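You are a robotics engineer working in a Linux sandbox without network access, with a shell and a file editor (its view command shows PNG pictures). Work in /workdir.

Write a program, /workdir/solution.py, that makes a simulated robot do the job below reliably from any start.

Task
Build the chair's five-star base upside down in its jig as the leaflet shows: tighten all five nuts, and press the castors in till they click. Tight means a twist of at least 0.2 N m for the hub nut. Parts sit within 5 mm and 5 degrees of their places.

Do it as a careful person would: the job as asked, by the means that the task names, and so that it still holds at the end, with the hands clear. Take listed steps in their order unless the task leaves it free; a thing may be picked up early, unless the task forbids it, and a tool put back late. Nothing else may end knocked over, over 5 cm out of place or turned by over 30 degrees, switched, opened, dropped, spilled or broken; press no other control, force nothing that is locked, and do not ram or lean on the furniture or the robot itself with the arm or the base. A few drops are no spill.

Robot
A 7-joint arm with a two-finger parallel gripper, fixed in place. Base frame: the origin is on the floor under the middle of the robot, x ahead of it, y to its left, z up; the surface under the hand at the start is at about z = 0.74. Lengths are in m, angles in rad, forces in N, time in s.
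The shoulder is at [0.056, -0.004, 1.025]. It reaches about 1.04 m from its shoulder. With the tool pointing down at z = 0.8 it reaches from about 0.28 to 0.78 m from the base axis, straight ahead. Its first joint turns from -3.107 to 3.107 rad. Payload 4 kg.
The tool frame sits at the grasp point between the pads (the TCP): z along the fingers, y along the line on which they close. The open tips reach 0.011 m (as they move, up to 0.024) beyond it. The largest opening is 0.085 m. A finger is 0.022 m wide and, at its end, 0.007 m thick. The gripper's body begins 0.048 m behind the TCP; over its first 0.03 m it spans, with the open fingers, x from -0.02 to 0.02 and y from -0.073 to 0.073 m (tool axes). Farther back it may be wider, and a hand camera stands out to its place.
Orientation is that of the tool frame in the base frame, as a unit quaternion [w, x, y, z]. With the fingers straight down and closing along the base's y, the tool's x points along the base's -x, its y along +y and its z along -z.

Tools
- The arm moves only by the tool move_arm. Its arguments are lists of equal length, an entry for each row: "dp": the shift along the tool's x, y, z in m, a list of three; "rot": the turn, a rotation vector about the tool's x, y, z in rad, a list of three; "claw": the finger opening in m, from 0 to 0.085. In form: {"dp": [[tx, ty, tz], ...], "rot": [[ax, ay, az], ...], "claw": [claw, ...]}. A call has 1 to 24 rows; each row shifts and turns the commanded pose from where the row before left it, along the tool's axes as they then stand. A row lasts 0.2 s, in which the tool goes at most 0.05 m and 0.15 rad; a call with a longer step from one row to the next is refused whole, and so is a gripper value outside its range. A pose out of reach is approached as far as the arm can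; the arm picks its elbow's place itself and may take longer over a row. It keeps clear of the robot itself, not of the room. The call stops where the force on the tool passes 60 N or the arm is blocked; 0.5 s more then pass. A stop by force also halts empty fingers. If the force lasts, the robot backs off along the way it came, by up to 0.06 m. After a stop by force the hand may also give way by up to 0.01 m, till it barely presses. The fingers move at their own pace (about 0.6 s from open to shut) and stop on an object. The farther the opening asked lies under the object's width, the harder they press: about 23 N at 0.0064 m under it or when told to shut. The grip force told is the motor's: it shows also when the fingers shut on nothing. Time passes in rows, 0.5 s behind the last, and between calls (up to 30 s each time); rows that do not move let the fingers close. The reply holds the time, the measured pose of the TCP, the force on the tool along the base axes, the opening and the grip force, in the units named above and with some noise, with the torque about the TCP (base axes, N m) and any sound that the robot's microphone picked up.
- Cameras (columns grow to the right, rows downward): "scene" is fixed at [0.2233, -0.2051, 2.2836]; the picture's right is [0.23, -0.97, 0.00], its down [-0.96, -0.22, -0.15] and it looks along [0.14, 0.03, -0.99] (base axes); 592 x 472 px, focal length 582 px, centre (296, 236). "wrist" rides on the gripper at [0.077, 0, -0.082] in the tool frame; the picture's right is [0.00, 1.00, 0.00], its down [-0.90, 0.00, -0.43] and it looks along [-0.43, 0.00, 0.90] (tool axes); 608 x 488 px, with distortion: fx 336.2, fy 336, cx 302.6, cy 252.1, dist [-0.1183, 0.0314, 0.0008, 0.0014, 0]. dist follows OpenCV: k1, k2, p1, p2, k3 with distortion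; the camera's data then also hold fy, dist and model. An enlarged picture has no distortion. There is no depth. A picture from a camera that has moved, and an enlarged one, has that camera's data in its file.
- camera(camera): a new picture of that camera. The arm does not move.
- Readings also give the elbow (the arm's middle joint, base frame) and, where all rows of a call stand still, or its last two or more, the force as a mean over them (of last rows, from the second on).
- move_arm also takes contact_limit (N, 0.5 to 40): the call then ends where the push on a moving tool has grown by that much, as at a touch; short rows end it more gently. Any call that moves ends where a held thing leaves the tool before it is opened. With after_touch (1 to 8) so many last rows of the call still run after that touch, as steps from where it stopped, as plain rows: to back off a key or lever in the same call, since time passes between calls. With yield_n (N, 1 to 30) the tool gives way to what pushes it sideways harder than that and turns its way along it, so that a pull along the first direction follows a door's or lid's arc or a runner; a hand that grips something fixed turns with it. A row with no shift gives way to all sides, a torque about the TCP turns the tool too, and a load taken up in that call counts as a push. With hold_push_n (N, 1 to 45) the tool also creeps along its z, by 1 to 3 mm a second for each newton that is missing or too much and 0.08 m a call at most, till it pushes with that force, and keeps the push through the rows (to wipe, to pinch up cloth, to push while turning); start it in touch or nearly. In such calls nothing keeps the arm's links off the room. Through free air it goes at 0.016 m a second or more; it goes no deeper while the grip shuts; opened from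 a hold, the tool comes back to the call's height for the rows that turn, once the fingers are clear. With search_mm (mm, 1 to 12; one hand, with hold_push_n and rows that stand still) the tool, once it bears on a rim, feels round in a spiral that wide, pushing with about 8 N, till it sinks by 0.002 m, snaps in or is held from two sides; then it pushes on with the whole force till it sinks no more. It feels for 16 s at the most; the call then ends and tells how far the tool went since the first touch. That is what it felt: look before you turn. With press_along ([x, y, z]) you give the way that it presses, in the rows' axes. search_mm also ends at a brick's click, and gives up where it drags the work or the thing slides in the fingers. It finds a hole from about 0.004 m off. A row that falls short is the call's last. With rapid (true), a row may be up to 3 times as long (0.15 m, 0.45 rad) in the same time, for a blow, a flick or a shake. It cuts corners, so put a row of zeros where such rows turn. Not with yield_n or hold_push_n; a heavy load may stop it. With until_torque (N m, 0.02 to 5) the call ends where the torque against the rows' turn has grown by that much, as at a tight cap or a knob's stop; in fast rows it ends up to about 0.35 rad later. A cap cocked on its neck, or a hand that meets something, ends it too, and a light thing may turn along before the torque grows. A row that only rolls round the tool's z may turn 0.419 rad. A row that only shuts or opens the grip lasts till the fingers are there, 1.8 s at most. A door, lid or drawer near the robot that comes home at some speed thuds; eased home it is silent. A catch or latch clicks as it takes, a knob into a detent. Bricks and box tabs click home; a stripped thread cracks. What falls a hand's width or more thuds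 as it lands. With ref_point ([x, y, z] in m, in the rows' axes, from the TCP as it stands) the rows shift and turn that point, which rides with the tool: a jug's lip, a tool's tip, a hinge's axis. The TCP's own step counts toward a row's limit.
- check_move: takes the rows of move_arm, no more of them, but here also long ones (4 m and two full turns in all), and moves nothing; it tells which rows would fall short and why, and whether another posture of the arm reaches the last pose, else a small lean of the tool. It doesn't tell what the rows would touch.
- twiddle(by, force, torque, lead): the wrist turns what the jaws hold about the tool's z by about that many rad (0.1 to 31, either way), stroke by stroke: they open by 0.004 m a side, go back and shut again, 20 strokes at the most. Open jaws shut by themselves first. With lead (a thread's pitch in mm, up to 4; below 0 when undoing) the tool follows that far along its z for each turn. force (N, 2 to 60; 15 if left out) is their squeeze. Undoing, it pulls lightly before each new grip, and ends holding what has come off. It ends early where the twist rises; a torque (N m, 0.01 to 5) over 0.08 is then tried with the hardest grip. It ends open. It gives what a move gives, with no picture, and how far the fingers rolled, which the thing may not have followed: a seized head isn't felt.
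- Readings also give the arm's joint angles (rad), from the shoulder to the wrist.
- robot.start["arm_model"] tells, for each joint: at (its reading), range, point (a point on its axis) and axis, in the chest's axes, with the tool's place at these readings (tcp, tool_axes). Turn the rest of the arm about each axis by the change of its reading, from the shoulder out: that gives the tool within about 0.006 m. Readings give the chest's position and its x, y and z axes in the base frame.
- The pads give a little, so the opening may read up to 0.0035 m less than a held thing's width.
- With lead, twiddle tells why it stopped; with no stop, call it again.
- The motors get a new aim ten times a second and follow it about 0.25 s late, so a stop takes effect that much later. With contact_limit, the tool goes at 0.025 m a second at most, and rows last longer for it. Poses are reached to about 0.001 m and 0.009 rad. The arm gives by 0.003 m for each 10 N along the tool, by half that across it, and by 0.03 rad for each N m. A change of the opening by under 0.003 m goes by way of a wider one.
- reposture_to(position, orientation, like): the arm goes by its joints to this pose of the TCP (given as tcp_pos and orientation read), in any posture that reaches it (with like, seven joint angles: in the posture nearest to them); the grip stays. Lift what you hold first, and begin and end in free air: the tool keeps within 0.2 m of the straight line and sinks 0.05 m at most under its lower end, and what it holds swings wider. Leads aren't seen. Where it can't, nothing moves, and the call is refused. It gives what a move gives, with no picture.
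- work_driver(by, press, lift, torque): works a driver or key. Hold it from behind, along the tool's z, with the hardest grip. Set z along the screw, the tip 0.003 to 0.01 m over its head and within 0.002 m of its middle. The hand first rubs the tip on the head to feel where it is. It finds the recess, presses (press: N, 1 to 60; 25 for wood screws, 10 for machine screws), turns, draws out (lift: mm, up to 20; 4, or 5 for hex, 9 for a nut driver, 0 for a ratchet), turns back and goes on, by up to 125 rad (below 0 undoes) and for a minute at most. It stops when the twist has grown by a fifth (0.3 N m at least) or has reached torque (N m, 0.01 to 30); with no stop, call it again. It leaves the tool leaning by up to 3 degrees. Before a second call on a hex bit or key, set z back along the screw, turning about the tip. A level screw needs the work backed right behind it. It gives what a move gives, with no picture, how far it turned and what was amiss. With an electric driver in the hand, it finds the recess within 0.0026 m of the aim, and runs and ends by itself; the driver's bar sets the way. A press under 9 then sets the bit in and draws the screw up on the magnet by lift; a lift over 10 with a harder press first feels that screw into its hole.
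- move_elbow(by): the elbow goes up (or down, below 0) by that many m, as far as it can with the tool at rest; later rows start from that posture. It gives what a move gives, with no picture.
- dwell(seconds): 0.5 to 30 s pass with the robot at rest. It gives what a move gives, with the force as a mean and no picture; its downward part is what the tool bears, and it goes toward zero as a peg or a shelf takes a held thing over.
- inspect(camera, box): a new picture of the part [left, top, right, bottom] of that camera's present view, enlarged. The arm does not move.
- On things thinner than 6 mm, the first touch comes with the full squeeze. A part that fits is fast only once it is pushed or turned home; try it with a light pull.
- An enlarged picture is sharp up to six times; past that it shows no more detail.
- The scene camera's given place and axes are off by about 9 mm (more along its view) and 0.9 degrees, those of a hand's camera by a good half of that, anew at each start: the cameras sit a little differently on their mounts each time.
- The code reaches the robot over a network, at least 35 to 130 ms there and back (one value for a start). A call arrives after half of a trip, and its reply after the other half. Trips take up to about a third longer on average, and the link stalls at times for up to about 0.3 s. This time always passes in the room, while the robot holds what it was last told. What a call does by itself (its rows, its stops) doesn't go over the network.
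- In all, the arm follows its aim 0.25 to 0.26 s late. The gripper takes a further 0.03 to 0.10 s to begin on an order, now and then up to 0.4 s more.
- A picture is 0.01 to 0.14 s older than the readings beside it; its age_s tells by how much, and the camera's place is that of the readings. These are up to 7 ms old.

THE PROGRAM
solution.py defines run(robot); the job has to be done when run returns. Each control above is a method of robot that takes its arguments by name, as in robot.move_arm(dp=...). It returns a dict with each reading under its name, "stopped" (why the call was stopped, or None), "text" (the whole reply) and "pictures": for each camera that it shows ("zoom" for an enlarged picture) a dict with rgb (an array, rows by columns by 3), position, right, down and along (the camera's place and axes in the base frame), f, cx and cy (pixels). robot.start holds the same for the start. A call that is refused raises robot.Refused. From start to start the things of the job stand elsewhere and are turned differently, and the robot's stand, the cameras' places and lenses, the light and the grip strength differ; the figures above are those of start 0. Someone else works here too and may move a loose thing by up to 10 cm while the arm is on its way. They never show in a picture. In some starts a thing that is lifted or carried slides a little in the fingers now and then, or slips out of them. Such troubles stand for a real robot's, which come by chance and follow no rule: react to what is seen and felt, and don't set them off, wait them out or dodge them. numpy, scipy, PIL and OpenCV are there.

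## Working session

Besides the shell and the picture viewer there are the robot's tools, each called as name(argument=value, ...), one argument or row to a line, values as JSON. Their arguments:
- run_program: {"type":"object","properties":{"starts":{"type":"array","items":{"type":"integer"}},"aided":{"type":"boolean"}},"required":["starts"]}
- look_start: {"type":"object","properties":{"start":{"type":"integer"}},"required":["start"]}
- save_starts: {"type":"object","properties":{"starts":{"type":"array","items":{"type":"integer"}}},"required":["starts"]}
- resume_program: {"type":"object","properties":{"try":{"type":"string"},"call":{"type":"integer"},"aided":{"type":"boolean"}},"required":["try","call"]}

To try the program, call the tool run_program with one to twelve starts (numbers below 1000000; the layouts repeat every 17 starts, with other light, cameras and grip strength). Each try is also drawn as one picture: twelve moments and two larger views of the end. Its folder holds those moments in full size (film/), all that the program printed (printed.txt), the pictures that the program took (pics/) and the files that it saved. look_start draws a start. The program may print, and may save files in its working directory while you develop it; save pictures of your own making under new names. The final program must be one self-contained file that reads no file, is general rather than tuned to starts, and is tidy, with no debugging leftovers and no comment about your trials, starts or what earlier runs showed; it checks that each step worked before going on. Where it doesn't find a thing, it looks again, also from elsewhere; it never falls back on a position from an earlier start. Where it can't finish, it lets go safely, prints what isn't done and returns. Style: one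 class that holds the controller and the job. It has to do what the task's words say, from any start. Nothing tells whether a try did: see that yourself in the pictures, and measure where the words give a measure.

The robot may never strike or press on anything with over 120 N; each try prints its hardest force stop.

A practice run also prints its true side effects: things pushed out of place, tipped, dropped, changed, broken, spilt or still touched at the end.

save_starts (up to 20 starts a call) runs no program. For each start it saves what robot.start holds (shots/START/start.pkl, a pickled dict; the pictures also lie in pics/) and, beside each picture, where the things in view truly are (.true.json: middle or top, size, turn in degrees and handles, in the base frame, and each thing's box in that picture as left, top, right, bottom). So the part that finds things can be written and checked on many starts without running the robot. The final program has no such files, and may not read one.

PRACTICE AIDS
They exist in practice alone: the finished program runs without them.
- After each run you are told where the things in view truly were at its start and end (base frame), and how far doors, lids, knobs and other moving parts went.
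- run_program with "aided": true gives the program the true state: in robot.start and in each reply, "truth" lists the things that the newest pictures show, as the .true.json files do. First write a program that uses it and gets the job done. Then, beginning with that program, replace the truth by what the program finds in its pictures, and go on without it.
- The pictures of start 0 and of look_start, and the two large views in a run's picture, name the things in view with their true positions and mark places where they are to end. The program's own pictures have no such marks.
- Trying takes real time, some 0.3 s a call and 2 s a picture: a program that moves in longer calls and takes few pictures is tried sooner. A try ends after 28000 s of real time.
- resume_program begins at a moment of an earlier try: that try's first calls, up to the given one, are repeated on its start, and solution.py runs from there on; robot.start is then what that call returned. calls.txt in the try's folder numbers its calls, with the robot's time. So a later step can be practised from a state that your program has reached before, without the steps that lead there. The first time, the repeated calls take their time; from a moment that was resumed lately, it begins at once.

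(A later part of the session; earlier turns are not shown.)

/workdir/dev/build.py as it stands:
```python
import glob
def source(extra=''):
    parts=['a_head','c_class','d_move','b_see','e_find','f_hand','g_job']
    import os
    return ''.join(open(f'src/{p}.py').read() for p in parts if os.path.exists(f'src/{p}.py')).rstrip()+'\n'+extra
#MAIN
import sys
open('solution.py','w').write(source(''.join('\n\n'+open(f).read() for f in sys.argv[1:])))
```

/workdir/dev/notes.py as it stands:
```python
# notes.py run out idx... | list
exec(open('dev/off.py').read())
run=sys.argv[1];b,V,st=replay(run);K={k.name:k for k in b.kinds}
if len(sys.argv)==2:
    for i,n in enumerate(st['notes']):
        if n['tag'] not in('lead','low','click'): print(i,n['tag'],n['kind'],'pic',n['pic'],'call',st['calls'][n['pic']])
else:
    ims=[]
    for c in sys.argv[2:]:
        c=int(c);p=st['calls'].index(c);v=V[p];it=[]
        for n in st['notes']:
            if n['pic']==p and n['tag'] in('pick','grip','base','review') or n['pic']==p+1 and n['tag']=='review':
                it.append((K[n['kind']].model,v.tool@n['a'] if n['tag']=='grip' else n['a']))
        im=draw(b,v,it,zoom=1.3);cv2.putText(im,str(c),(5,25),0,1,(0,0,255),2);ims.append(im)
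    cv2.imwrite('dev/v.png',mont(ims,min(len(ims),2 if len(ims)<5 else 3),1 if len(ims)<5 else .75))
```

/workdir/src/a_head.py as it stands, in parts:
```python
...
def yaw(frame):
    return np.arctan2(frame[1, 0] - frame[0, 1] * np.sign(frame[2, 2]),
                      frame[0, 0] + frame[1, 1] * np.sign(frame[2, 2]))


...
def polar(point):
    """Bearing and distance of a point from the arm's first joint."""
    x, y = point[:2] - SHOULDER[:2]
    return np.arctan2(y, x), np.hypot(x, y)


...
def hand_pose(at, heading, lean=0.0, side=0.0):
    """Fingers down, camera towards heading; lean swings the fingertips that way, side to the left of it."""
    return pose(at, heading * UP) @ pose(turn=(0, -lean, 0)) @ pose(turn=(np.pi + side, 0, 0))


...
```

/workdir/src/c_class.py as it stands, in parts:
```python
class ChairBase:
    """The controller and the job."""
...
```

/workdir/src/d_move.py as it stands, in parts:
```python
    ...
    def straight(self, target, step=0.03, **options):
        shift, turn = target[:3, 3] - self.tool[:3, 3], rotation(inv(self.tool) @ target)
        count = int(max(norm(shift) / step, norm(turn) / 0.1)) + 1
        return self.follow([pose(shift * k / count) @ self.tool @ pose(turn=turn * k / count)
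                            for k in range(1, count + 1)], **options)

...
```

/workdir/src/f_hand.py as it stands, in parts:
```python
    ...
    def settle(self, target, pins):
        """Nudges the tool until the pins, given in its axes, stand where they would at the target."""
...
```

run_program(
  starts=[0,2,5],
)

```text
start 0: the program ran to its end; ended at 612 s after 345 calls; force stops 0; side effects: none; picture: runs/018_start0/film.png
truly, at the start (base frame, m): base hub middle [0.717, -0.482, 0.769], turned -51.0 degrees; clamp plate middle [0.473, -0.608, 0.751], turned -92.0 degrees; chair leg middle [0.397, 0.238, 0.759], turned 87.0 degrees; chair leg middle [0.457, 0.294, 0.759], turned 92.0 degrees; chair leg middle [0.522, 0.296, 0.759], turned 93.0 degrees; chair leg middle [0.597, 0.274, 0.759], turned 92.0 degrees; chair leg middle [0.738, 0.19, 0.759], turned 117.0 degrees; hub nut middle [0.282, -0.036, 0.747], turned -74.0 degrees; twin castor middle [0.33, -0.367, 0.791], turned -5.0 degrees; hub nut middle [0.431, 0.09, 0.747], turned -83.0 degrees; twin castor middle [0.33, -0.445, 0.791], turned 0.0 degrees; hub nut middle [0.292, 0.078, 0.747], turned -107.0 degrees; twin castor middle [0.33, -0.523, 0.791], turned 5.0 degrees; hub nut middle [0.401, 0.026, 0.747], turned -83.0 degrees; twin castor middle [0.33, -0.607, 0.791], turned -5.0 degrees; hub nut middle [0.346, 0.09, 0.747], turned -101.0 degrees
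truly, at the end (base frame, m): base hub middle [0.573, -0.158, 0.781], turned -18.0 degrees; clamp plate middle [0.473, -0.608, 0.751], turned -92.0 degrees; chair leg middle [0.406, -0.151, 0.779], turned -180.0 degrees; chair leg middle [0.523, 0.01, 0.779], turned 108.0 degrees; chair leg middle [0.522, -0.311, 0.779], turned -108.0 degrees; chair leg middle [0.711, -0.052, 0.779], turned 36.0 degrees; chair leg middle [0.711, -0.248, 0.779], turned -36.0 degrees; hub nut middle [0.282, -0.036, 0.747], turned -74.0 degrees; twin castor middle [0.33, -0.367, 0.791], turned -5.0 degrees; twin castor middle [0.33, -0.445, 0.791], turned 0.0 degrees; hub nut middle [0.292, 0.078, 0.747], turned -107.0 degrees; twin castor middle [0.33, -0.523, 0.791], turned 5.0 degrees; hub nut middle [0.401, 0.026, 0.747], turned -83.0 degrees; twin castor middle [0.33, -0.607, 0.791], turned -5.0 degrees; twin castor middle [0.33, -0.685, 0.791], turned 0.0 degrees
632568 w 0.0423
  369.5 #218 grip    leg    d [ 2.  -0.3 -0.6] r [-0.005  0.031 -0.002] 0.6600000262260437 w 0.0279
  369.5 #218 base    hub    d [-0.9  0.   0. ] r [0.    0.    0.002] 0.9200000166893005 w 0.0279
  381.9 #229 lead    leg    d [ 0.1  0.1 52.2] r [-0.001 -0.001 -0.003] -0.34 w 0.0279
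  383.8 #230 lead    leg    d [ 0.4 -0.  50.2] r [-0.001 -0.001 -0.003] -0.02 w 0.0279
  385.6 #231 lead    leg    d [ 0.2  0.5 49.5] r [-0.001 -0.001  0.007] -0.18 w 0.0279
  387.5 #232 lead    leg    d [ 0.1 -0.5 49.5] r [-0.003  0.009 -0.003] -0.88 w 0.0279
  389.3 #233 lead    leg    d [ 0.2 -0.7 47.5] r [ 0.001  0.003 -0.001] -0.17 w 0.0279
  389.3 #234 grip    leg    d [ 0.  -0.1 -0.8] r [-0.001  0.008  0.001] 0.6600000262260437 w 0.0279
  394.1 #236 low     leg    d [-0.2  0.3 -0.3] r [-0.002 -0.003  0.005] -2.0 w 0.0279
  407.9 #243 base    hub    d [-0.   0.5  0. ] r [ 0.     0.    -0.003] 0.7200000286102295 w 0.0423
  407.9 #243 review  leg    d [-0.9 -0.8 -1. ] r [ 0.05  -0.01   0.007] 0.5899999737739563 w 0.0423
leg 3: the leg is not home
    hub []
    leg []
    clamp plate [(0.482, -0.607, 0.59, 0.7)]
    nut [(0.402, 0.026, -0.01, 0.8), (0.283, -0.037, -0.03, 0.75), (0.292, 0.077, 0.05, 0.75), (0.347, 0.09, 0.04, 0.8), (0.431, 0.09, 0.01, 0.72)]
    castor [(0.328, -0.445, -0.0, 0.67), (0.329, -0.523, 0.08, 0.61), (0.329, -0.606, -0.08, 0.59), (0.329, -0.685, 0.0, 0.66), (0.327, -0.366, -0.09, 0.74)]
    leg []
leg 3: no leg was found where the hand can take it
    hub []
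    leg []
    clamp plate [(0.481, -0.607, 0.6, 0.74)]
    nut [(0.4, 0.026, 0.03, 0.78), (0.282, -0.037, -0.02, 0.81), (0.292, 0.077, 0.02, 0.74), (0.346, 0.089, 0.08, 0.71), (0.431, 0.089, 0.0, 0.74)]
    castor [(0.328, -0.445, -0.0, 0.81), (0.328, -0.523, 0.09, 0.81), (0.329, -0.606, -0.08, 0.75), (0.329, -0.685, 0.01, 0.7), (0.327, -0.366, -0.09, 0.7)]
    leg []
leg 3: no leg was found where the hand can take it
    hub []
    leg []
    clamp plate [(0.481, -0.607, 0.6, 0.74)]
    nut [(0.401, 0.026, 0.03, 0.76), (0.283, -0.037, -0.01, 0.82), (0.293, 0.077, 0.03, 0.8), (0.348, 0.09, 0.13, 0.8), (0.43, 0.089, -0.03, 0.65)]
    castor [(0.328, -0.445, 0.01, 0.72), (0.328, -0.524, 0.1, 0.71), (0.329, -0.606, -0.08, 0.75), (0.329, -0.685, 0.01, 0.7), (0.328, -0.367, -0.08, 0.7)]
    leg [(0.404, -0.14, 3.1, 0.51)]
  611.6 #345 pick    leg    d [-205.2    4.9    0. ] r [-0.    -0.    -3.073] 0.30000001192092896 w 0.0423
leg 3: the leg is no longer where it was seen
giving up

start 2: the program ran to its end; ended at 1176 s after 798 calls; force stops 5, the hardest at 65 N; side effects: star nut3 is still touched; star nut4 is still touched; picture: runs/018_start2/film.png
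truly, at the start (base frame, m): base hub middle [0.723, -0.332, 0.769], turned -113.0 degrees; clamp plate middle [0.485, -0.383, 0.751], turned -99.0 degrees; chair leg middle [0.369, 0.531, 0.759], turned 87.0 degrees; chair leg middle [0.424, 0.507, 0.759], turned 90.0 degrees; chair leg middle [0.511, 0.524, 0.759], turned 88.0 degrees; chair leg middle [0.606, 0.396, 0.759], turned 84.0 degrees; chair leg middle [0.734, 0.39, 0.759], turned 97.0 degrees; hub nut middle [0.311, 0.136, 0.747], turned -96.0 degrees; twin castor middle [0.33, -0.167, 0.791], turned -5.0 degrees; hub nut middle [0.409, 0.113, 0.747], turned -83.0 degrees; twin castor middle [0.33, -0.245, 0.791], turned 0.0 degrees; hub nut middle [0.301, 0.286, 0.747], turned -58.0 degrees; twin castor middle [0.33, -0.323, 0.791], turned 5.0 degrees; hub nut middle [0.341, 0.351, 0.747], turned -74.0 degrees; twin castor middle [0.33, -0.407, 0.791], turned -5.0 degrees; hub nut middle [0.308, 0.412, 0.747], turned -67.0 degrees
truly, at the end (base frame, m): base hub middle [0.568, 0.05, 0.781], turned -92.0 degrees; clamp plate middle [0.573, 0.043, 0.803], turned -20.0 degrees; chair leg middle [0.408, 0.052, 0.779], turned -180.0 degrees; chair leg middle [0.522, -0.109, 0.779], turned -107.0 degrees; chair leg middle [0.711, -0.05, 0.779], turned -35.0 degrees; chair leg middle [0.525, 0.21, 0.779], turned 108.0 degrees; chair leg middle [0.712, 0.148, 0.779], turned 37.0 degrees; hub nut middle [0.311, 0.136, 0.747], turned -96.0 degrees; twin castor middle [0.33, -0.167, 0.791], turned -5.0 degrees; hub nut middle [0.409, 0.113, 0.747], turned -83.0 degrees; twin castor middle [0.33, -0.245, 0.791], turned 0.0 degrees; hub nut middle [0.301, 0.286, 0.747], turned -58.0 degrees; twin castor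 middle [0.33, -0.323, 0.791], turned 5.0 degrees; hub nut middle [0.632, 0.091, 0.822], turned -134.0 degrees; twin castor middle [0.33, -0.407, 0.791], turned -5.0 degrees; hub nut middle [0.63, 0.087, 0.808], turned 121.0 degrees
   clamp plate []
    nut [(0.301, 0.286, 0.0, 0.82), (0.311, 0.135, 0.01, 0.8), (0.409, 0.113, -0.14, 0.72), (0.63, 0.183, -0.54, 0.76)]
    castor [(0.327, -0.406, -0.08, 0.71), (0.327, -0.485, -0.01, 0.58), (0.327, -0.166, -0.09, 0.65), (0.327, -0.323, 0.1, 0.66), (0.327, -0.245, 0.02, 0.66)]
 1049.3 #672 pick    nut    d [0.7 0.1 0. ] r [ 0.     0.    -0.013] 0.8199999928474426 w 0.0384
 1064.3 #685 grip    nut    d [-0.6 -0.4 -0.1] r [-0.001  0.003  0.002] 0.699999988079071 w 0.0257
 1064.3 #685 base    hub    d [0.3 1.2 0. ] r [ 0.  0. -0.] 0.36000001430511475 w 0.0257
 1081.7 #702 lead    nut    d [-0.5 -1.3  7.4] r [-0.003 -0.006 -0.002] 1.61 w 0.0252
 1083.1 #704 grip    nut    d [ 0.6  0.1 -3. ] r [-0.     0.006  0.017] 0.7400000095367432 w 0.0252
 1083.1 #704 base    hub    d [ 0.1 -0.   0. ] r [0.    0.    0.001] 0.3100000023841858 w 0.0252
 1100.3 #721 lead    nut    d [ 0.6 -0.8 10.4] r [ 0.001 -0.005  0.002] 6.12 w 0.0252
 1101.5 #723 grip    nut    d [-0.2  0.2  0. ] r [0.    0.003 0.012] 0.6800000071525574 w 0.0252
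 1101.5 #723 base    hub    d [-0.2 -1.2  0. ] r [0.    0.    0.003] 0.3799999952316284 w 0.0252
 1113.2 #736   move_arm: heard None stopped stopped in row 1: the arm was blocked (hand on something outside); the commanded pose is now the measured one F [-0.4, 2.0, 4.5]
 1119.0 #740 lead    nut    d [ 1.5  0.8 10.7] r [ 0.001 -0.005  0.   ] 4.6 w 0.0252
 1120.3 #742 grip    nut    d [-0.5 -0.2 -0.3] r [-0.    -0.003  0.009] 0.7599999904632568 w 0.0252
 1120.3 #742 base    hub    d [ 0.  -0.8  0. ] r [ 0.     0.    -0.005] 0.3199999928474426 w 0.0252
 1137.8 #759 lead    nut    d [ 1.1 -0.1 10.5] r [ 0.001 -0.005 -0.006] 5.77 w 0.0252
 1139.1 #761 grip    nut    d [ 0.3 -0.1  0.1] r [-0.     0.003  0.006] 0.7300000190734863 w 0.0252
 1139.1 #761 base    hub    d [ 2.2 -0.6  0. ] r [ 0.     0.    -0.004] 0.5199999809265137 w 0.0252
 1147.2 #770   move_arm: heard None stopped stopped in row 1: the force on the tool passed its limit at 60 N (the readings are from after the stop); the commanded pose is now the measured one F [-2.7, 0.2, 4.4]
 1156.4 #778 lead    nut    d [ 1.1  1.  10.6] r [ 0.004 -0.     0.002] 5.85 w 0.0252
 1157.6 #780 grip    nut    d [0.1 0.1 0. ] r [ 0.    -0.002  0.006] 0.7300000190734863 w 0.0252
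 1157.6 #780 base    hub    d [ 0.3 -0.3  0. ] r [ 0.  0. -0.] 0.36000001430511475 w 0.0252
 1174.6 #797 lead    nut    d [ 0.5  0.  10.5] r [ 0.004 -0.005  0.   ] 5.52 w 0.0252
nut 1: the nut did not go in
giving up

start 5: the program ran to its end; ended at 255 s after 114 calls; force stops 0; side effects: none; picture: runs/018_start5/film.png
truly, at the start (base frame, m): base hub middle [0.771, -0.504, 0.769], turned -58.0 degrees; clamp plate middle [0.513, -0.626, 0.751], turned -85.0 degrees; chair leg middle [0.356, 0.315, 0.759], turned 89.0 degrees; chair leg middle [0.414, 0.314, 0.759], turned 90.0 degrees; chair leg middle [0.529, 0.279, 0.759], turned 84.0 degrees; chair leg middle [0.619, 0.259, 0.759], turned 91.0 degrees; chair leg middle [0.704, 0.281, 0.759], turned 88.0 degrees; hub nut middle [0.3, -0.059, 0.747], turned -70.0 degrees; twin castor middle [0.33, -0.367, 0.791], turned -5.0 degrees; hub nut middle [0.373, -0.023, 0.747], turned -90.0 degrees; twin castor middle [0.33, -0.445, 0.791], turned 0.0 degrees; hub nut middle [0.377, 0.164, 0.747], turned -124.0 degrees; twin castor middle [0.33, -0.523, 0.791], turned 5.0 degrees; hub nut middle [0.279, 0.059, 0.747], turned -111.0 degrees; twin castor middle [0.33, -0.607, 0.791], turned -5.0 degrees; hub nut middle [0.281, 0.124, 0.747], turned -111.0 degrees
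truly, at the end (base frame, m): base hub middle [0.644, -0.24, 0.787], turned -80.0 degrees; clamp plate middle [0.513, -0.626, 0.751], turned -85.0 degrees; chair leg middle [0.356, 0.315, 0.759], turned 89.0 degrees; chair leg middle [0.414, 0.314, 0.759], turned 90.0 degrees; chair leg middle [0.529, 0.279, 0.759], turned 84.0 degrees; chair leg middle [0.619, 0.259, 0.759], turned 91.0 degrees; chair leg middle [0.704, 0.281, 0.759], turned 88.0 degrees; hub nut middle [0.3, -0.059, 0.747], turned -70.0 degrees; twin castor middle [0.33, -0.367, 0.791], turned -5.0 degrees; hub nut middle [0.373, -0.023, 0.747], turned -90.0 degrees; twin castor middle [0.33, -0.445, 0.791], turned 0.0 degrees; twin castor middle [0.33, -0.523, 0.791], turned 5.0 degrees; hub nut middle [0.279, 0.059, 0.747], turned -111.0 degrees; twin castor middle [0.33, -0.607, 0.791], turned -5.0 degrees; twin castor middle [0.33, -0.685, 0.791], turned 0.0 degrees; leaflet middle [0.95, -0.124, 0.873], turned -94.0 degrees
, 0.83), (0.373, -0.023, 0.01, 0.8), (0.377, 0.164, 0.06, 0.74)]
    castor [(0.326, -0.445, -0.01, 0.83), (0.326, -0.606, -0.09, 0.77), (0.326, -0.523, 0.09, 0.75), (0.326, -0.366, -0.09, 0.7), (0.326, -0.685, -0.0, 0.7)]
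   62.2 #25 pick    hub    d [0.4 0.4 0. ] r [0.    0.    0.001] 0.7400000095367432 w 0.0719
   79.9 #39   move_arm: heard None stopped stopped in row 4: the arm was blocked; the commanded pose is now the measured one F [0.1, -0.2, -0.4]
   84.5 #40   move_arm: heard None stopped stopped in row 19: the held thing left the tool; the commanded pose is now the measured one F [-0.3, 0.0, 0.4]
hub 1: the hub slipped out of the fingers
    hub []
    leg [(0.618, 0.259, 1.58, 0.7), (0.702, 0.281, 1.54, 0.65), (0.527, 0.279, 1.46, 0.78), (0.413, 0.314, 1.57, 0.69), (0.355, 0.315, 1.56, 0.66)]
    clamp plate [(0.519, -0.625, 0.72, 0.72)]
    nut [(0.279, 0.124, -0.04, 0.8), (0.277, 0.059, 0.04, 0.78), (0.299, -0.059, 0.02, 0.81), (0.372, -0.023, -0.0, 0.81), (0.376, 0.164, 0.04, 0.69)]
    castor [(0.326, -0.444, 0.0, 0.75), (0.326, -0.606, -0.09, 0.68), (0.326, -0.523, 0.09, 0.66), (0.326, -0.366, -0.09, 0.73), (0.326, -0.684, -0.0, 0.72)]
    hub []
hub 1: no hub was found where the hand can take it
    hub [(0.651, -0.238, 0.8, 0.55)]
    leg [(0.619, 0.259, 1.58, 0.72), (0.703, 0.281, 1.54, 0.69), (0.528, 0.279, 1.47, 0.7), (0.414, 0.314, 1.57, 0.65), (0.356, 0.316, 1.56, 0.62)]
    clamp plate [(0.519, -0.625, 0.72, 0.78)]
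    nut [(0.281, 0.124, -0.03, 0.83), (0.279, 0.059, 0.05, 0.8), (0.3, -0.059, 0.04, 0.82), (0.373, -0.023, -0.03, 0.82), (0.377, 0.164, 0.08, 0.71)]
    castor [(0.326, -0.445, -0.01, 0.82), (0.326, -0.606, -0.09, 0.77), (0.326, -0.523, 0.09, 0.73), (0.326, -0.366, -0.09, 0.72), (0.326, -0.685, -0.0, 0.72)]
  190.4 #86 pick    hub    d [-0.1 -0.1  0. ] r [0.    0.    0.004] 0.4099999964237213 w 0.0718
hub 1: the hub is no longer where it was seen
    hub []
    leg [(0.618, 0.259, 1.58, 0.66), (0.702, 0.281, 1.54, 0.66), (0.527, 0.279, 1.46, 0.79), (0.413, 0.314, 1.57, 0.73), (0.355, 0.315, 1.56, 0.67)]
    clamp plate [(0.519, -0.625, 0.72, 0.76)]
    nut [(0.279, 0.125, -0.09, 0.8), (0.277, 0.06, 0.0, 0.77), (0.299, -0.058, 0.02, 0.8), (0.372, -0.022, -0.04, 0.82), (0.376, 0.164, 0.08, 0.73)]
    castor [(0.326, -0.444, 0.01, 0.75), (0.326, -0.606, -0.09, 0.7), (0.326, -0.523, 0.09, 0.67), (0.326, -0.366, -0.09, 0.76), (0.326, -0.684, -0.0, 0.7)]
    hub []
hub 1: no hub was found where the hand can take it
giving up
```

```bash
cd /workdir; for r in runs/017_start0 runs/018_start*; do echo $r; ls -l --time-style=full-iso $r | awk '{print $7,$9}' | tr '\n' ' '; echo; ls -l --time-style=full-iso $r/pics | awk '{print $7,$9}' | sed -n '2p;10p;$p'; ls $r/pics/*.png | wc -l; done; head -5 runs/018_start5/calls.txt | cut -c1-200; sed -n 36,42p runs/018_start5/calls.txt | cut -c1-600; nproc; uptime
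```

```text
runs/017_start0
  00:00:00.000000000 calls.txt 19:32:45.653958585 film 00:00:00.000000000 film.png 19:31:57.995551773 pics 19:32:11.249960130 printed.txt 19:10:31.736174658 solution.py 19:32:11.257960130 state.pkl 
00:00:00.000000000 000_scene.json
00:00:00.000000000 007_wrist.json
00:00:00.000000000 750_wrist.png
97
runs/018_start0
  00:00:00.000000000 calls.txt 19:53:59.041901398 film 00:00:00.000000000 film.png 19:53:40.208383666 pics 19:53:40.397902236 printed.txt 19:42:15.330035066 solution.py 19:53:40.401158770 state.pkl 
00:00:00.000000000 000_scene.json
00:00:00.000000000 007_wrist.json
00:00:00.000000000 391_wrist.png
87
runs/018_start2
  00:00:00.000000000 calls.txt 20:14:02.693847344 film 00:00:00.000000000 film.png 20:12:11.224280591 pics 20:13:03.120108028 printed.txt 19:42:15.292412131 solution.py 20:13:03.125052759 state.pkl 
00:00:00.000000000 000_scene.json
00:00:00.000000000 009_wrist.json
00:00:00.000000000 836_wrist.png
86
runs/018_start5
  00:00:00.000000000 calls.txt 19:48:19.389916652 film 00:00:00.000000000 film.png 19:47:59.103065128 pics 19:47:59.377917551 printed.txt 19:42:15.881716262 solution.py 19:47:59.380905367 state.pkl 
00:00:00.000000000 000_scene.json
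00:00:00.000000000 007_wrist.json
00:00:00.000000000 139_wrist.png
44
1 3.6 s move_arm
2 3.6 s camera
3 6.1 s move_arm
4 6.2 s camera
5 8.7 s move_arm
36 74.0 s move_arm
37 76.3 s move_arm
38 78.0 s move_arm
39 79.9 s move_arm
40 84.5 s move_arm
41 86.6 s move_arm
42 87.8 s move_arm
2
 20:15:34 up  2:48,  0 users,  load average: 0.00, 0.02, 0.07
```

```bash
cd /workdir; grep -v " lead " runs/018_start2/printed.txt | head -90 | cut -c1-220
```

```text
    hub [(0.73, -0.334, 0.23, 0.81)]
    leg [(0.511, 0.525, 1.54, 0.7), (0.606, 0.396, 1.46, 0.69), (0.424, 0.507, 1.58, 0.66), (0.734, 0.39, 1.7, 0.64), (0.369, 0.53, 1.53, 0.58)]
    clamp plate [(0.493, -0.384, 0.47, 0.65)]
    nut [(0.301, 0.286, 0.01, 0.83), (0.311, 0.135, 0.03, 0.83), (0.341, 0.35, -0.03, 0.81), (0.409, 0.113, -0.07, 0.8), (0.308, 0.411, 0.02, 0.8)]
    castor [(0.327, -0.406, -0.08, 0.75), (0.328, -0.485, 0.0, 0.74), (0.327, -0.166, -0.1, 0.67), (0.327, -0.323, 0.09, 0.65), (0.327, -0.245, 0.01, 0.64)]
   76.7 #28 pick    hub    d [ 1.  -1.1  0. ] r [0.    0.    0.002] 0.6200000047683716 w 0.0720
   94.2 #40 grip    hub    d [-0.  -0.2 -0.1] r [0.    0.003 0.001] 0.7699999809265137 w 0.0573
  115.5 #56 low     hub    d [-0.4  0.1  0.6] r [ 0.002 -0.006 -0.001] -6.19 w 0.0573
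  128.7 #63 review  hub    d [-0.1 -0.3 -0.5] r [ 0.003 -0.002 -0.003] 0.6399999856948853 w 0.0717
  137.3 #67 pick    leg    d [0.7 0.4 0. ] r [ 0.  0. -0.] 0.6499999761581421 w 0.0421
  150.6 #76 grip    leg    d [ 0.4 -1.8  0.9] r [-0.014  0.01  -0.008] 0.6499999761581421 w 0.0283
  150.6 #76 base    hub    d [ 0.2 -0.5  0. ] r [0.    0.    0.002] 0.9399999976158142 w 0.0283
  165.7 #88 grip    leg    d [ 0.1  2.2 -1.1] r [0.002 0.018 0.007] 0.6299999952316284 w 0.0283
  165.7 #88 base    hub    d [-0.7  0.6  0. ] r [0.    0.    0.001] 0.8899999856948853 w 0.0283
  181.2 #99 grip    leg    d [-0.2 -0.3 -0.6] r [-0.001  0.004  0.   ] 0.6600000262260437 w 0.0283
  186.3 #101 low     leg    d [0.  0.1 0.3] r [-0.005  0.002 -0.001] -1.36 w 0.0283
  198.8 #108 base    hub    d [0.7 0.4 0. ] r [0.    0.    0.002] 0.7799999713897705 w 0.0422
  198.8 #108 review  leg    d [-0.9  1.8 -0.3] r [ 0.038 -0.003 -0.003] 0.6100000143051147 w 0.0422
  206.7 #111 pick    leg    d [0.4 0.5 0. ] r [0.    0.    0.001] 0.6800000071525574 w 0.0422
  225.7 #121 grip    leg    d [ 1.1  1.3 -0.5] r [0.001 0.015 0.005] 0.6100000143051147 w 0.0279
  225.7 #121 base    hub    d [-0.3 -0.   0. ] r [0.    0.    0.001] 0.949999988079071 w 0.0279
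  245.4 #137 grip    leg    d [-0.1 -0.4  0.2] r [-0.001  0.003 -0.003] 0.6200000047683716 w 0.0279
  250.4 #139 low     leg    d [0.2 0.3 1.1] r [-0.     0.001 -0.003] -2.6 w 0.0279
  262.8 #146 base    hub    d [-0.1 -0.2  0. ] r [ 0.  0. -0.] 0.7699999809265137 w 0.0421
  262.8 #146 review  leg    d [ 0.  -0.6 -1.5] r [-0.024 -0.01  -0.002] 0.6399999856948853 w 0.0421
  266.9 #148 pick    leg    d [ 0.5  0.5 -0. ] r [0.    0.    0.003] 0.699999988079071 w 0.0423
  282.8 #161 grip    leg    d [ 0.6 -0.  -0.5] r [-0.001  0.01   0.006] 0.6200000047683716 w 0.0282
  282.8 #161 base    hub    d [0.1 0.3 0. ] r [0.    0.    0.005] 0.9700000286102295 w 0.0282
  298.2 #172 grip    leg    d [ 0.1 -0.3  0.3] r [-0.001  0.001 -0.002] 0.6700000166893005 w 0.0282
  303.0 #174 low     leg    d [-0.3 -0.4  0.2] r [0.002 0.004 0.001] -1.63 w 0.0282
  314.1 #181 base    hub    d [ 0.  -0.2  0. ] r [ 0.     0.    -0.005] 0.7200000286102295 w 0.0419
  314.1 #181 review  leg    d [-0.6 -0.1 -0.5] r [-0.    -0.005  0.003] 0.7400000095367432 w 0.0419
  322.5 #184 pick    leg    d [-0.   0.3  0. ] r [0.    0.    0.003] 0.6800000071525574 w 0.0423
  342.2 #197 grip    leg    d [ 2.   0.5 -0.7] r [ 0.005  0.045 -0.006] 0.699999988079071 w 0.0277
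  342.2 #197 base    hub    d [-0.1 -0.2  0. ] r [ 0.     0.    -0.001] 0.9700000286102295 w 0.0277
  355.1 #208 grip    leg    d [ 0.  -0.4  0.3] r [-0.    -0.002 -0.003] 0.699999988079071 w 0.0277
  355.1 #208 base    hub    d [0.1 0.  0. ] r [0. 0. 0.] 0.9800000190734863 w 0.0277
  370.6 #222 grip    leg    d [ 0.1 -0.2 -0.4] r [0.    0.    0.002] 0.7099999785423279 w 0.0277
  370.6 #222 base    hub    d [-0.3  0.2  0. ] r [0.    0.    0.001] 0.9800000190734863 w 0.0277
  385.2 #235 grip    leg    d [-0.2  0.  -0.1] r [ 0.001  0.001 -0.002] 0.7200000286102295 w 0.0277
  385.2 #235 base    hub    d [ 0.2 -0.1  0. ] r [ 0.  0. -0.] 0.9800000190734863 w 0.0277
  397.9 #246 grip    leg    d [ 0.3  0.3 -0.1] r [ 0.    -0.     0.002] 0.7099999785423279 w 0.0277
  397.9 #246 base    hub    d [ 0.2 -0.   0. ] r [0. 0. 0.] 0.9800000190734863 w 0.0277
  411.6 #258 grip    leg    d [-0.2 -0.1  0.1] r [-0.     0.    -0.001] 0.6899999976158142 w 0.0277
  411.6 #258 base    hub    d [-0.3 -0.1  0. ] r [ 0.     0.    -0.001] 0.9800000190734863 w 0.0277
  428.1 #270 grip    leg    d [-0.1 -0.2 -0.1] r [-0.001  0.002 -0.   ] 0.6600000262260437 w 0.0277
  433.0 #272 low     leg    d [ 0.8 -0.1  1. ] r [0.001 0.003 0.001] -1.03 w 0.0277
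  444.0 #279 base    hub    d [0.1 0.2 0. ] r [0. 0. 0.] 0.7300000190734863 w 0.0422
  444.0 #279 review  leg    d [ 0.5 -1.  -0.2] r [-0.006 -0.001 -0.007] 0.75 w 0.0422
  448.8 #281 pick    leg    d [-0.   0.7  0. ] r [ 0.     0.    -0.003] 0.7300000190734863 w 0.0422
  466.2 #293 grip    leg    d [ 0.3 -0.5 -0.5] r [-0.003  0.011 -0.002] 0.6200000047683716 w 0.0282
  466.2 #293 base    hub    d [-0.4 -0.2  0. ] r [0.    0.    0.003] 0.9599999785423279 w 0.0282
  483.4 #306 grip    leg    d [ 0.2 -0.1  0.1] r [-0.001  0.001 -0.   ] 0.6299999952316284 w 0.0282
  488.3 #308 low     leg    d [0.3 0.1 0.4] r [-0.002  0.002  0.004] -0.17 w 0.0282
  500.9 #315 base    hub    d [ 0.1 -0.3  0. ] r [ 0.     0.    -0.001] 0.6899999976158142 w 0.0419
  500.9 #315 review  leg    d [-0.2  1.2 -1.4] r [-0.044 -0.009  0.006] 0.5899999737739563 w 0.0419
  508.0 #318 pick    clamp plate d [ 0.5 -0.5  0. ] r [ 0.     0.    -0.002] 0.6600000262260437 w 0.0719
  522.6 #327 grip    clamp plate d [ 0.4 -0.1 -0.1] r [ 0.001  0.005 -0.002] 0.7300000190734863 w 0.0575
  522.6 #327 base    hub    d [0. 0. 0.] r [0. 0. 0.] 0.0 w 0.0575
  545.9 #345 low     clamp plate d [0.3 0.  0.8] r [-0.002  0.007  0.005] -2.44 w 0.0575
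  559.1 #352 base    hub    d [ 0.5 -0.6  0. ] r [ 0.  0. -0.] 0.550000011920929 w 0.0720
  559.1 #352 review  clamp plate d [ 0.2  0.4 -0.4] r [-0.005 -0.004  0.004] 0.7799999713897705 w 0.0720
  565.7 #355 pick    nut    d [0.6 1.1 0. ] r [0.    0.    0.113] 0.7200000286102295 w 0.0382
  580.7 #367   move_arm: heard None stopped stopped in row 7: the held thing left the tool; the commanded pose is now the measured one F [0.7, -0.4, -0.3]
nut 1: the nut slipped out of the fingers
    hub []
    leg []
    clamp plate []
    nut [(0.301, 0.286, -0.03, 0.74), (0.311, 0.135, 0.02, 0.79), (0.341, 0.351, -0.02, 0.64), (0.409, 0.113, -0.12, 0.73), (0.31, 0.413, -0.0, 0.64)]
    castor [(0.328, -0.406, -0.08, 0.67), (0.328, -0.484, -0.01, 0.62), (0.328, -0.166, -0.09, 0.62), (0.327, -0.323, 0.09, 0.71), (0.327, -0.245, -0.01, 0.67)]
  615.6 #384 pick    nut    d [ 0.3 -0.2  0. ] r [0.    0.    0.143] 0.6899999976158142 w 0.0384
  632.4 #395 grip    nut    d [0.1 0.1 0.1] r [-0.     0.001 -0.011] 0.75 w 0.0250
  632.4 #395 base    hub    d [1.3 0.7 0. ] r [0.    0.    0.003] 0.5899999737739563 w 0.0250
  654.3 #412 low     nut    d [-0.4 -0.3  0.6] r [ 0.001 -0.003 -0.002] 0.72 w 0.0250
  722.2 #419 twiddle nut    d [-0.8 -0.9 25.2] r [-1.032 -2.958 -0.021] (15.882, None) w 0.0380
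  745.8 #436 twiddle nut    d [-27.9  21.5  18.2] r [-2.674  1.617  0.138] (15.882, 'the force on the tool passed its limit at 63 N (the readings are from after the stop); the commanded pose is now the measured one') w 0
  749.2 #438   move_arm: heard None stopped stopped in row 1: the arm was blocked (hand on something outside); the commanded pose is now the measured one F [-5.4, -0.1, 0.6]
  752.5 #441   move_arm: heard None stopped stopped in row 1: the arm was blocked (hand on something outside); the commanded pose is now the measured one F [-8.1, 0.8, -0.1]
  755.6 #444   move_arm: heard None stopped stopped in row 1: the arm was blocked (hand on something outside); the commanded pose is now the measured one F [-11.5, 0.8, 1.2]
  758.6 #447   move_arm: heard None stopped stopped in row 1: the arm was blocked (hand on something outside); the commanded pose is now the measured one F [-10.3, 0.9, -0.1]
  761.7 #450   move_arm: heard None stopped stopped in row 1: the arm was blocked (hand on something outside); the commanded pose is now the measured one F [-10.3, -0.8, 0.6]
  764.6 #452 twiddle nut    d [-21.8   8.5  24.3] r [-3.027  0.759  0.019] (15.882, 'the jaws are shut, and hold nothing') w 0.0000
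  767.6 #454   move_arm: heard None stopped stopped in row 1: the arm was blocked (hand on something outside); the commanded pose is now the measured one F [-0.2, -0.5, -0.6]
  770.6 #457   move_arm: heard None stopped stopped in row 1: the arm was blocked (hand on something outside); the commanded pose is now the measured one F [-1.3, 2.3, -0.7]
  773.7 #460   move_arm: heard None stopped stopped in row 1: the arm was blocked (hand on something outside); the commanded pose is now the measured one F [-1.5, 2.8, -0.8]
  776.7 #463   move_arm: heard None stopped stopped in row 1: the arm was blocked (hand on something outside); the commanded pose is now the measured one F [-1.8, 2.3, 0.4]
  779.7 #466   move_arm: heard None stopped stopped in row 1: the arm was blocked (hand on something outside); the commanded pose is now the measured one F [-1.4, 2.2, -0.1]
  782.8 #468 twiddle nut    d [-4.7 21.1 24.1] r [-3.031  0.737 -0.005] (15.882, 'the jaws are shut, and hold nothing') w 0.0000
  786.3 #471   move_arm: heard None stopped stopped in row 1: the arm was blocked (hand on something outside); the commanded pose is now the measured one F [-0.7, 2.3, 0.2]
  789.4 #474   move_arm: heard None stopped stopped in row 1: the arm was blocked (hand on something outside); the commanded pose is now the measured one F [-0.6, 2.8, -1.1]
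```

View /workdir/runs/018_start5/film.png

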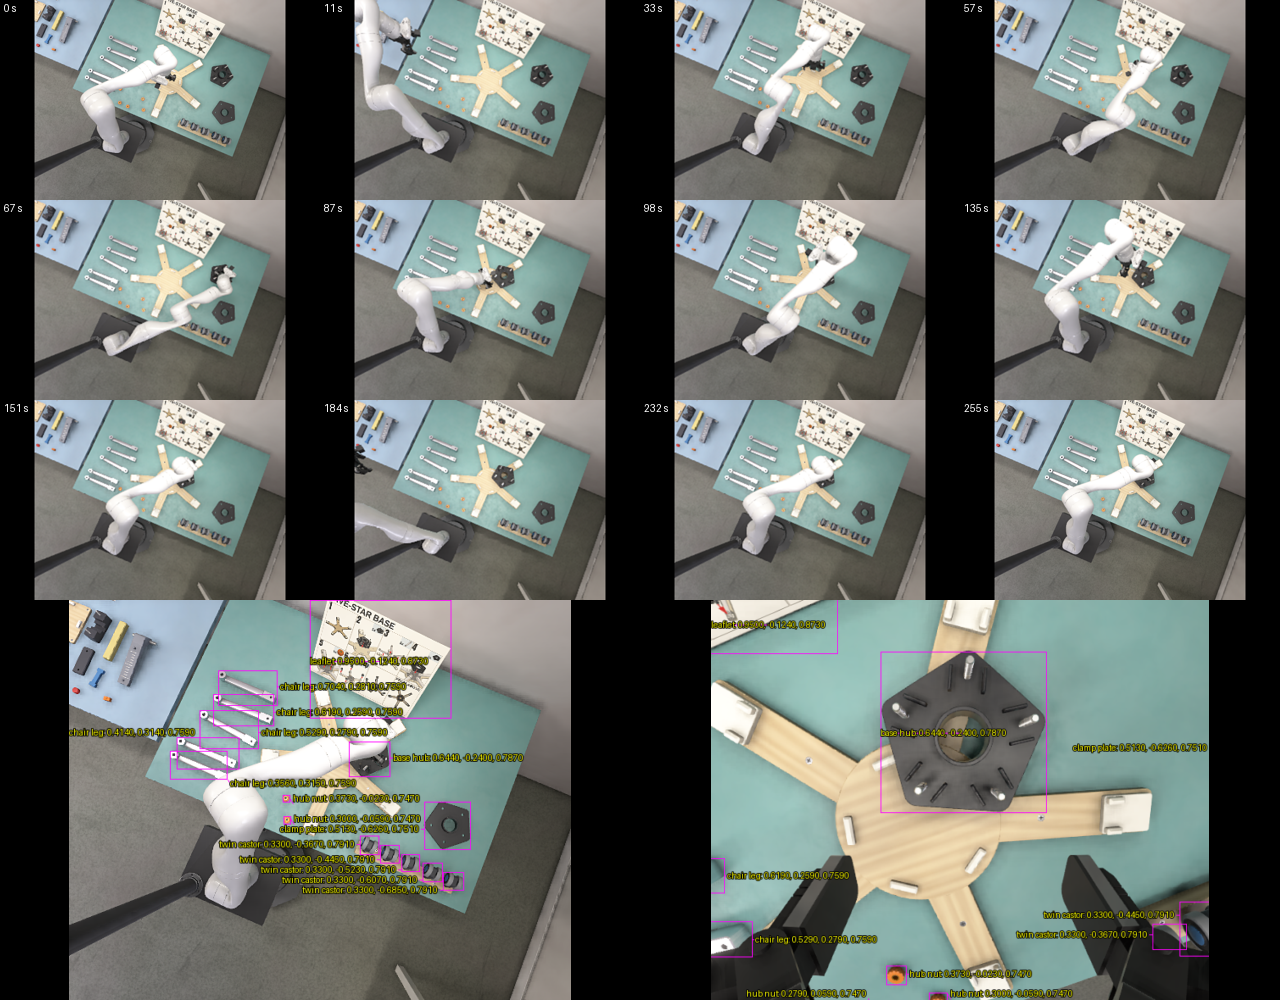

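```bash
cd /workdir; awk '$1>330 && $1<436' runs/018_start2/printed.txt | cut -c1-150; python3 dev/notes.py 018_start2 197 208 222 235 258 270; sed -n 412,438p runs/018_start2/calls.txt | tr '\n' ';'; ls runs/018_start2/film
```

```text
  342.2 #197 grip    leg    d [ 2.   0.5 -0.7] r [ 0.005  0.045 -0.006] 0.699999988079071 w 0.0277
  342.2 #197 base    hub    d [-0.1 -0.2  0. ] r [ 0.     0.    -0.001] 0.9700000286102295 w 0.0277
  352.0 #205 lead    leg    d [-0.3  0.1 52.2] r [ 0.    -0.003  0.002] -0.03 w 0.0277
  353.9 #206 lead    leg    d [-0.9 -0.1 52. ] r [0.    0.005 0.002] 2.14 w 0.0277
  355.1 #208 grip    leg    d [ 0.  -0.4  0.3] r [-0.    -0.002 -0.003] 0.699999988079071 w 0.0277
  355.1 #208 base    hub    d [0.1 0.  0. ] r [0. 0. 0.] 0.9800000190734863 w 0.0277
  367.4 #219 lead    leg    d [-0.5  0.3 52.2] r [0.003 0.006 0.003] 0.01 w 0.0277
  369.2 #220 lead    leg    d [ 0.   0.6 51. ] r [-0.001 -0.003  0.003] 1.06 w 0.0277
  370.6 #222 grip    leg    d [ 0.1 -0.2 -0.4] r [0.    0.    0.002] 0.7099999785423279 w 0.0277
  370.6 #222 base    hub    d [-0.3  0.2  0. ] r [0.    0.    0.001] 0.9800000190734863 w 0.0277
  382.1 #232 lead    leg    d [ 0.1  0.1 52.2] r [-0.005 -0.     0.002] 0.01 w 0.0277
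  383.9 #233 lead    leg    d [-0.2 -0.3 51.7] r [ 0.004  0.008 -0.001] 2.28 w 0.0277
  385.2 #235 grip    leg    d [-0.2  0.  -0.1] r [ 0.001  0.001 -0.002] 0.7200000286102295 w 0.0277
  385.2 #235 base    hub    d [ 0.2 -0.1  0. ] r [ 0.  0. -0.] 0.9800000190734863 w 0.0277
  394.9 #243 lead    leg    d [ 0.1  0.1 52. ] r [ 0.005 -0.002  0.002] -0.05 w 0.0277
  396.7 #244 lead    leg    d [ 0.2  0.5 51.9] r [-0.002  0.006 -0.003] 1.46 w 0.0277
  397.9 #246 grip    leg    d [ 0.3  0.3 -0.1] r [ 0.    -0.     0.002] 0.7099999785423279 w 0.0277
  397.9 #246 base    hub    d [ 0.2 -0.   0. ] r [0. 0. 0.] 0.9800000190734863 w 0.0277
  408.5 #255 lead    leg    d [-0.4 -0.4 52.8] r [-0.001  0.003 -0.002] 0.12 w 0.0277
  410.4 #256 lead    leg    d [ 0.9  0.1 51.5] r [-0.002  0.005 -0.002] 1.39 w 0.0277
  411.6 #258 grip    leg    d [-0.2 -0.1  0.1] r [-0.     0.    -0.001] 0.6899999976158142 w 0.0277
  411.6 #258 base    hub    d [-0.3 -0.1  0. ] r [ 0.     0.    -0.001] 0.9800000190734863 w 0.0277
  420.7 #265 lead    leg    d [ 0.1  0.2 51.9] r [ 0.003 -0.002  0.003] 0.05 w 0.0277
  422.5 #266 lead    leg    d [ 0.   0.1 50.5] r [ 0.003 -0.002  0.003] 0.08 w 0.0277
  424.4 #267 lead    leg    d [ 0.4  0.6 50.1] r [-0.002  0.001 -0.003] 0.09 w 0.0277
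  426.2 #268 lead    leg    d [-0.2  0.1 48.2] r [-0.001  0.003 -0.002] -0.1 w 0.0277
  428.1 #269 lead    leg    d [-0.2 -0.1 47.4] r [-0.001  0.003 -0.002] -0.08 w 0.0277
  428.1 #270 grip    leg    d [-0.1 -0.2 -0.1] r [-0.001  0.002 -0.   ] 0.6600000262260437 w 0.0277
  433.0 #272 low     leg    d [ 0.8 -0.1  1. ] r [0.001 0.003 0.001] -1.03 w 0.0277
412 654.3 s move_arm;413 655.8 s move_arm;414 656.6 s move_arm;415 657.5 s move_arm;416 658.3 s move_arm;417 659.1 s move_arm;418 660.0 s move_arm;419 722.2 s twiddle;420 724.4 s move_arm;421 725.3 s move_arm;422 726.1 s move_arm;423 727.0 s move_arm;424 727.8 s move_arm;425 728.7 s move_arm;426 729.5 s move_arm;427 730.4 s move_arm;428 731.2 s move_arm;429 732.0 s move_arm;430 732.9 s move_arm;431 733.8 s move_arm;432 734.6 s move_arm;433 735.5 s move_arm;434 736.3 s move_arm;435 737.1 s move_arm;436 745.8 s twiddle;437 747.9 s move_arm;438 749.2 s move_arm;00_0s.png
01_40s.png
02_94s.png
03_136s.png
04_192s.png
05_271s.png
06_378s.png
07_523s.png
08_760s.png
09_888s.png
10_1042s.png
11_1176s.png
```

View /workdir/dev/v.png

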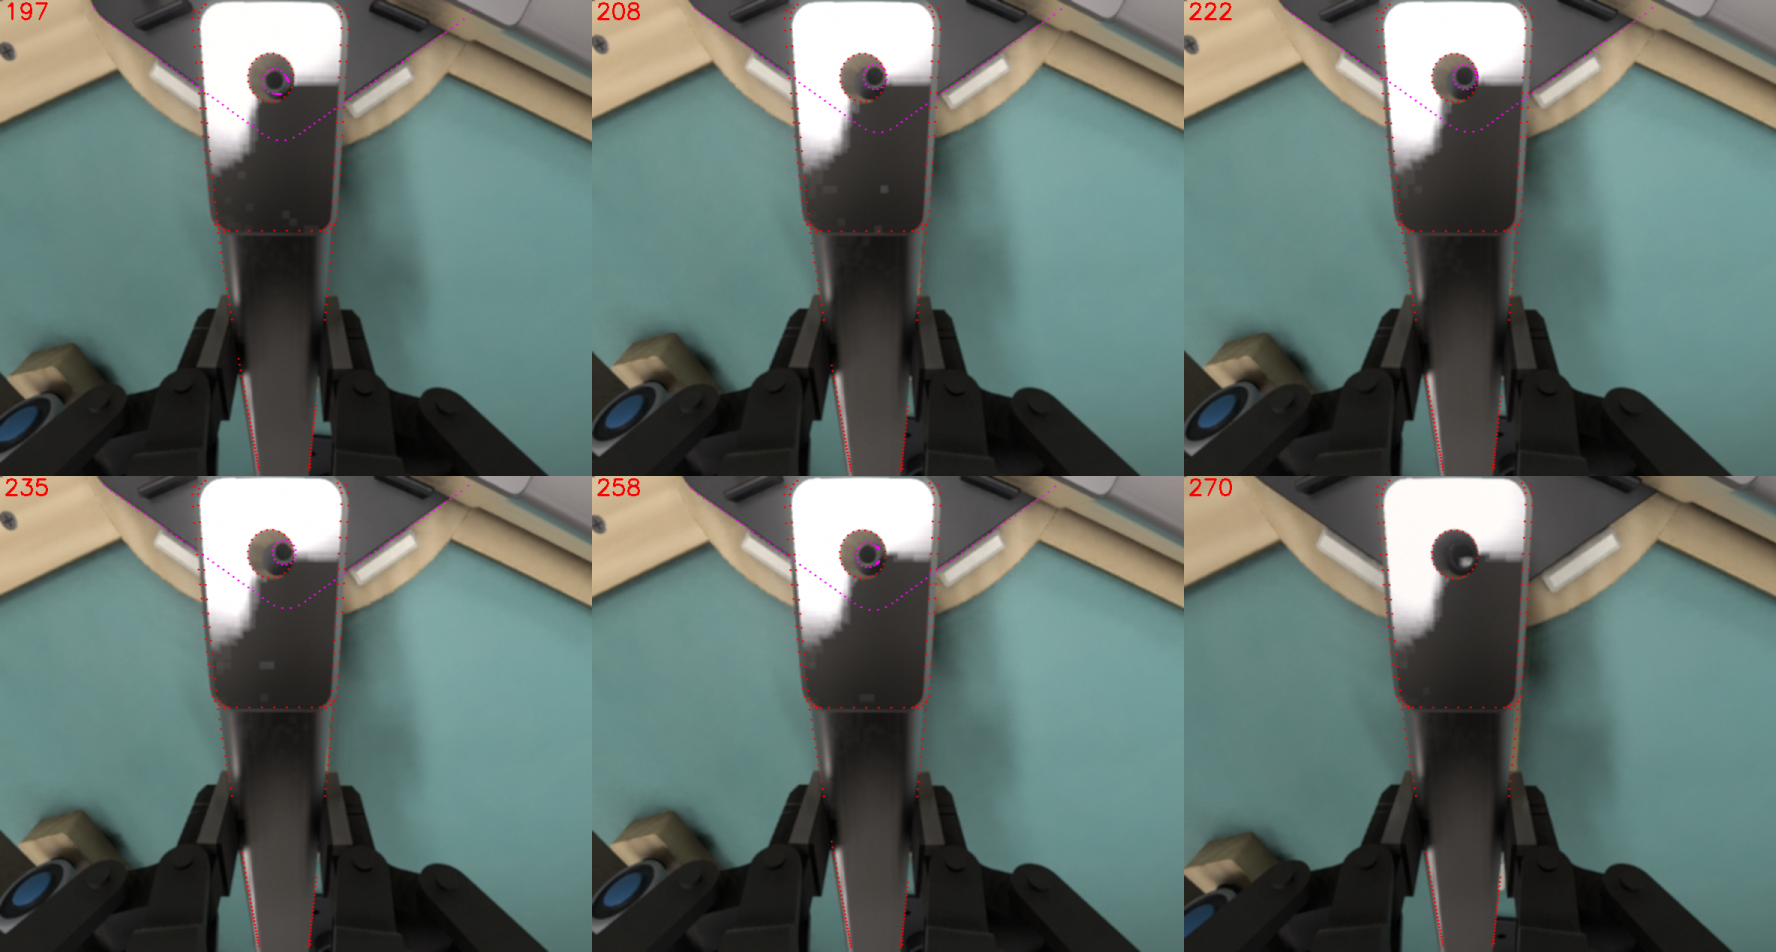

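View /workdir/runs/018_start2/film.png

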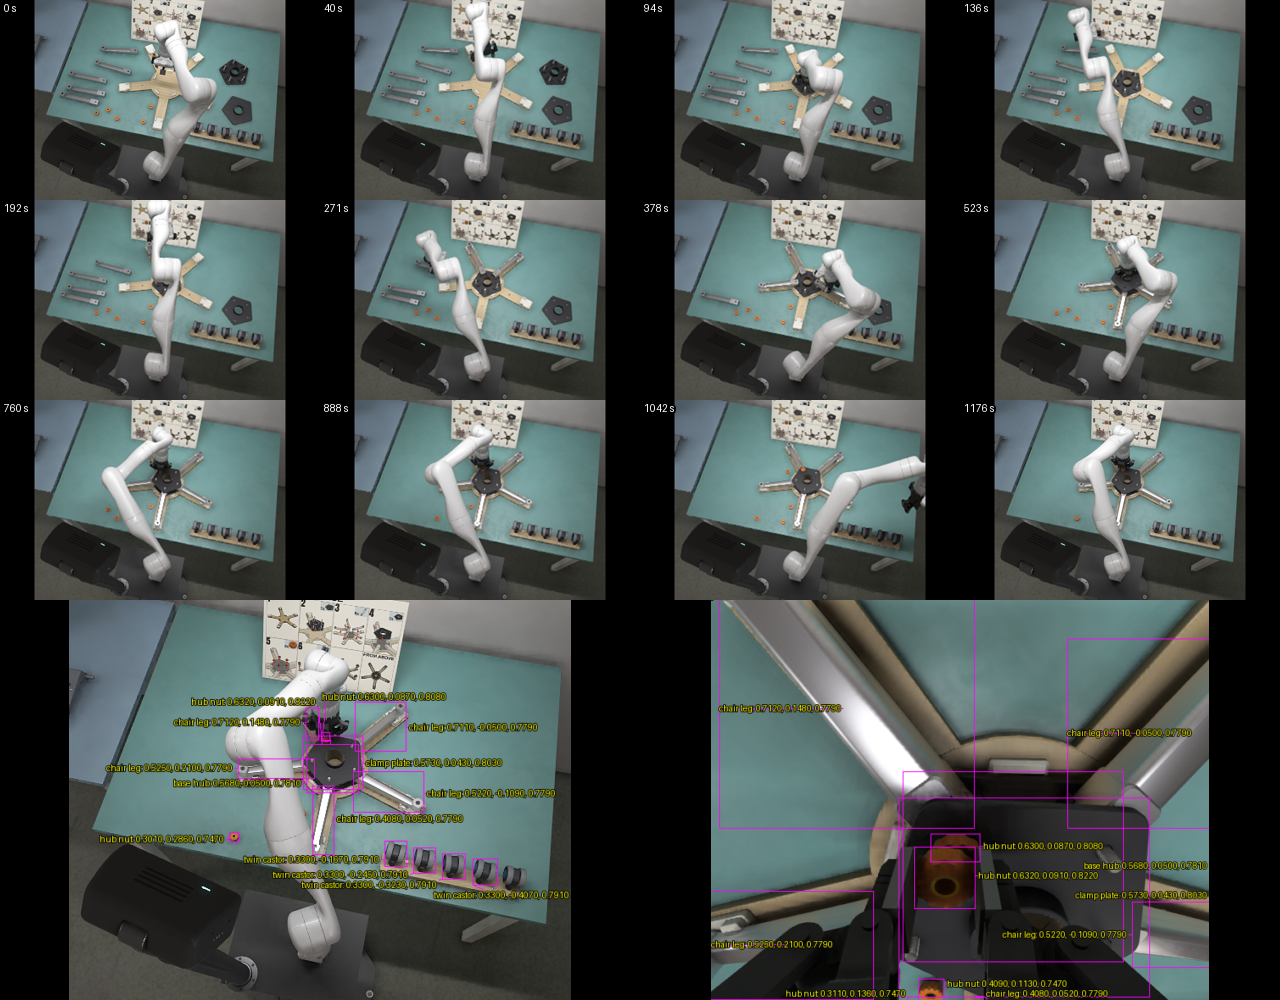

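```bash
cd /workdir; sed -n 415,421p runs/018_start2/calls.txt; cat > dev/r3.py <<'E'
def run(robot):
    np.set_printoptions(precision=3,suppress=True,linewidth=200)
    b=ChairBase.__new__(ChairBase);b.robot=robot;b.heard="";b.held=None;b.read(robot.start);b.claw=.038
    rd=b.read;c=b.tool[:3,3].copy()
    def read(r):
        rd(r);print(f"{r['t']:.1f} d {(b.tool[:3,3]-c)*1000} tilt {b.tool[:2,2]} h {yaw(b.tool):.2f} q {np.array(r['joint angles'])} F {r['force']} T {r['wrist_torque']} w {r['width']} {r['stopped']} {r.get('fingers rolled','')} {r.get('strokes','')}");return r
    b.read=read;read(robot.start)
    print(b.read(robot.twiddle(by=16,lead=1.25,torque=.27))['text'])
    tool=hand_pose(c-[0,0,.0032],polar(c)[0]);b.straight(tool,step=.01);b.settle(tool,[(0,0,0)])
    for k in range(3): b.read(robot.twiddle(by=3,lead=1.25,torque=.27))
E
python3 dev/build.py dev/r3.py
```

```text
415 657.5 s move_arm
416 658.3 s move_arm
417 659.1 s move_arm
418 660.0 s move_arm
419 722.2 s twiddle
420 724.4 s move_arm
421 725.3 s move_arm
```

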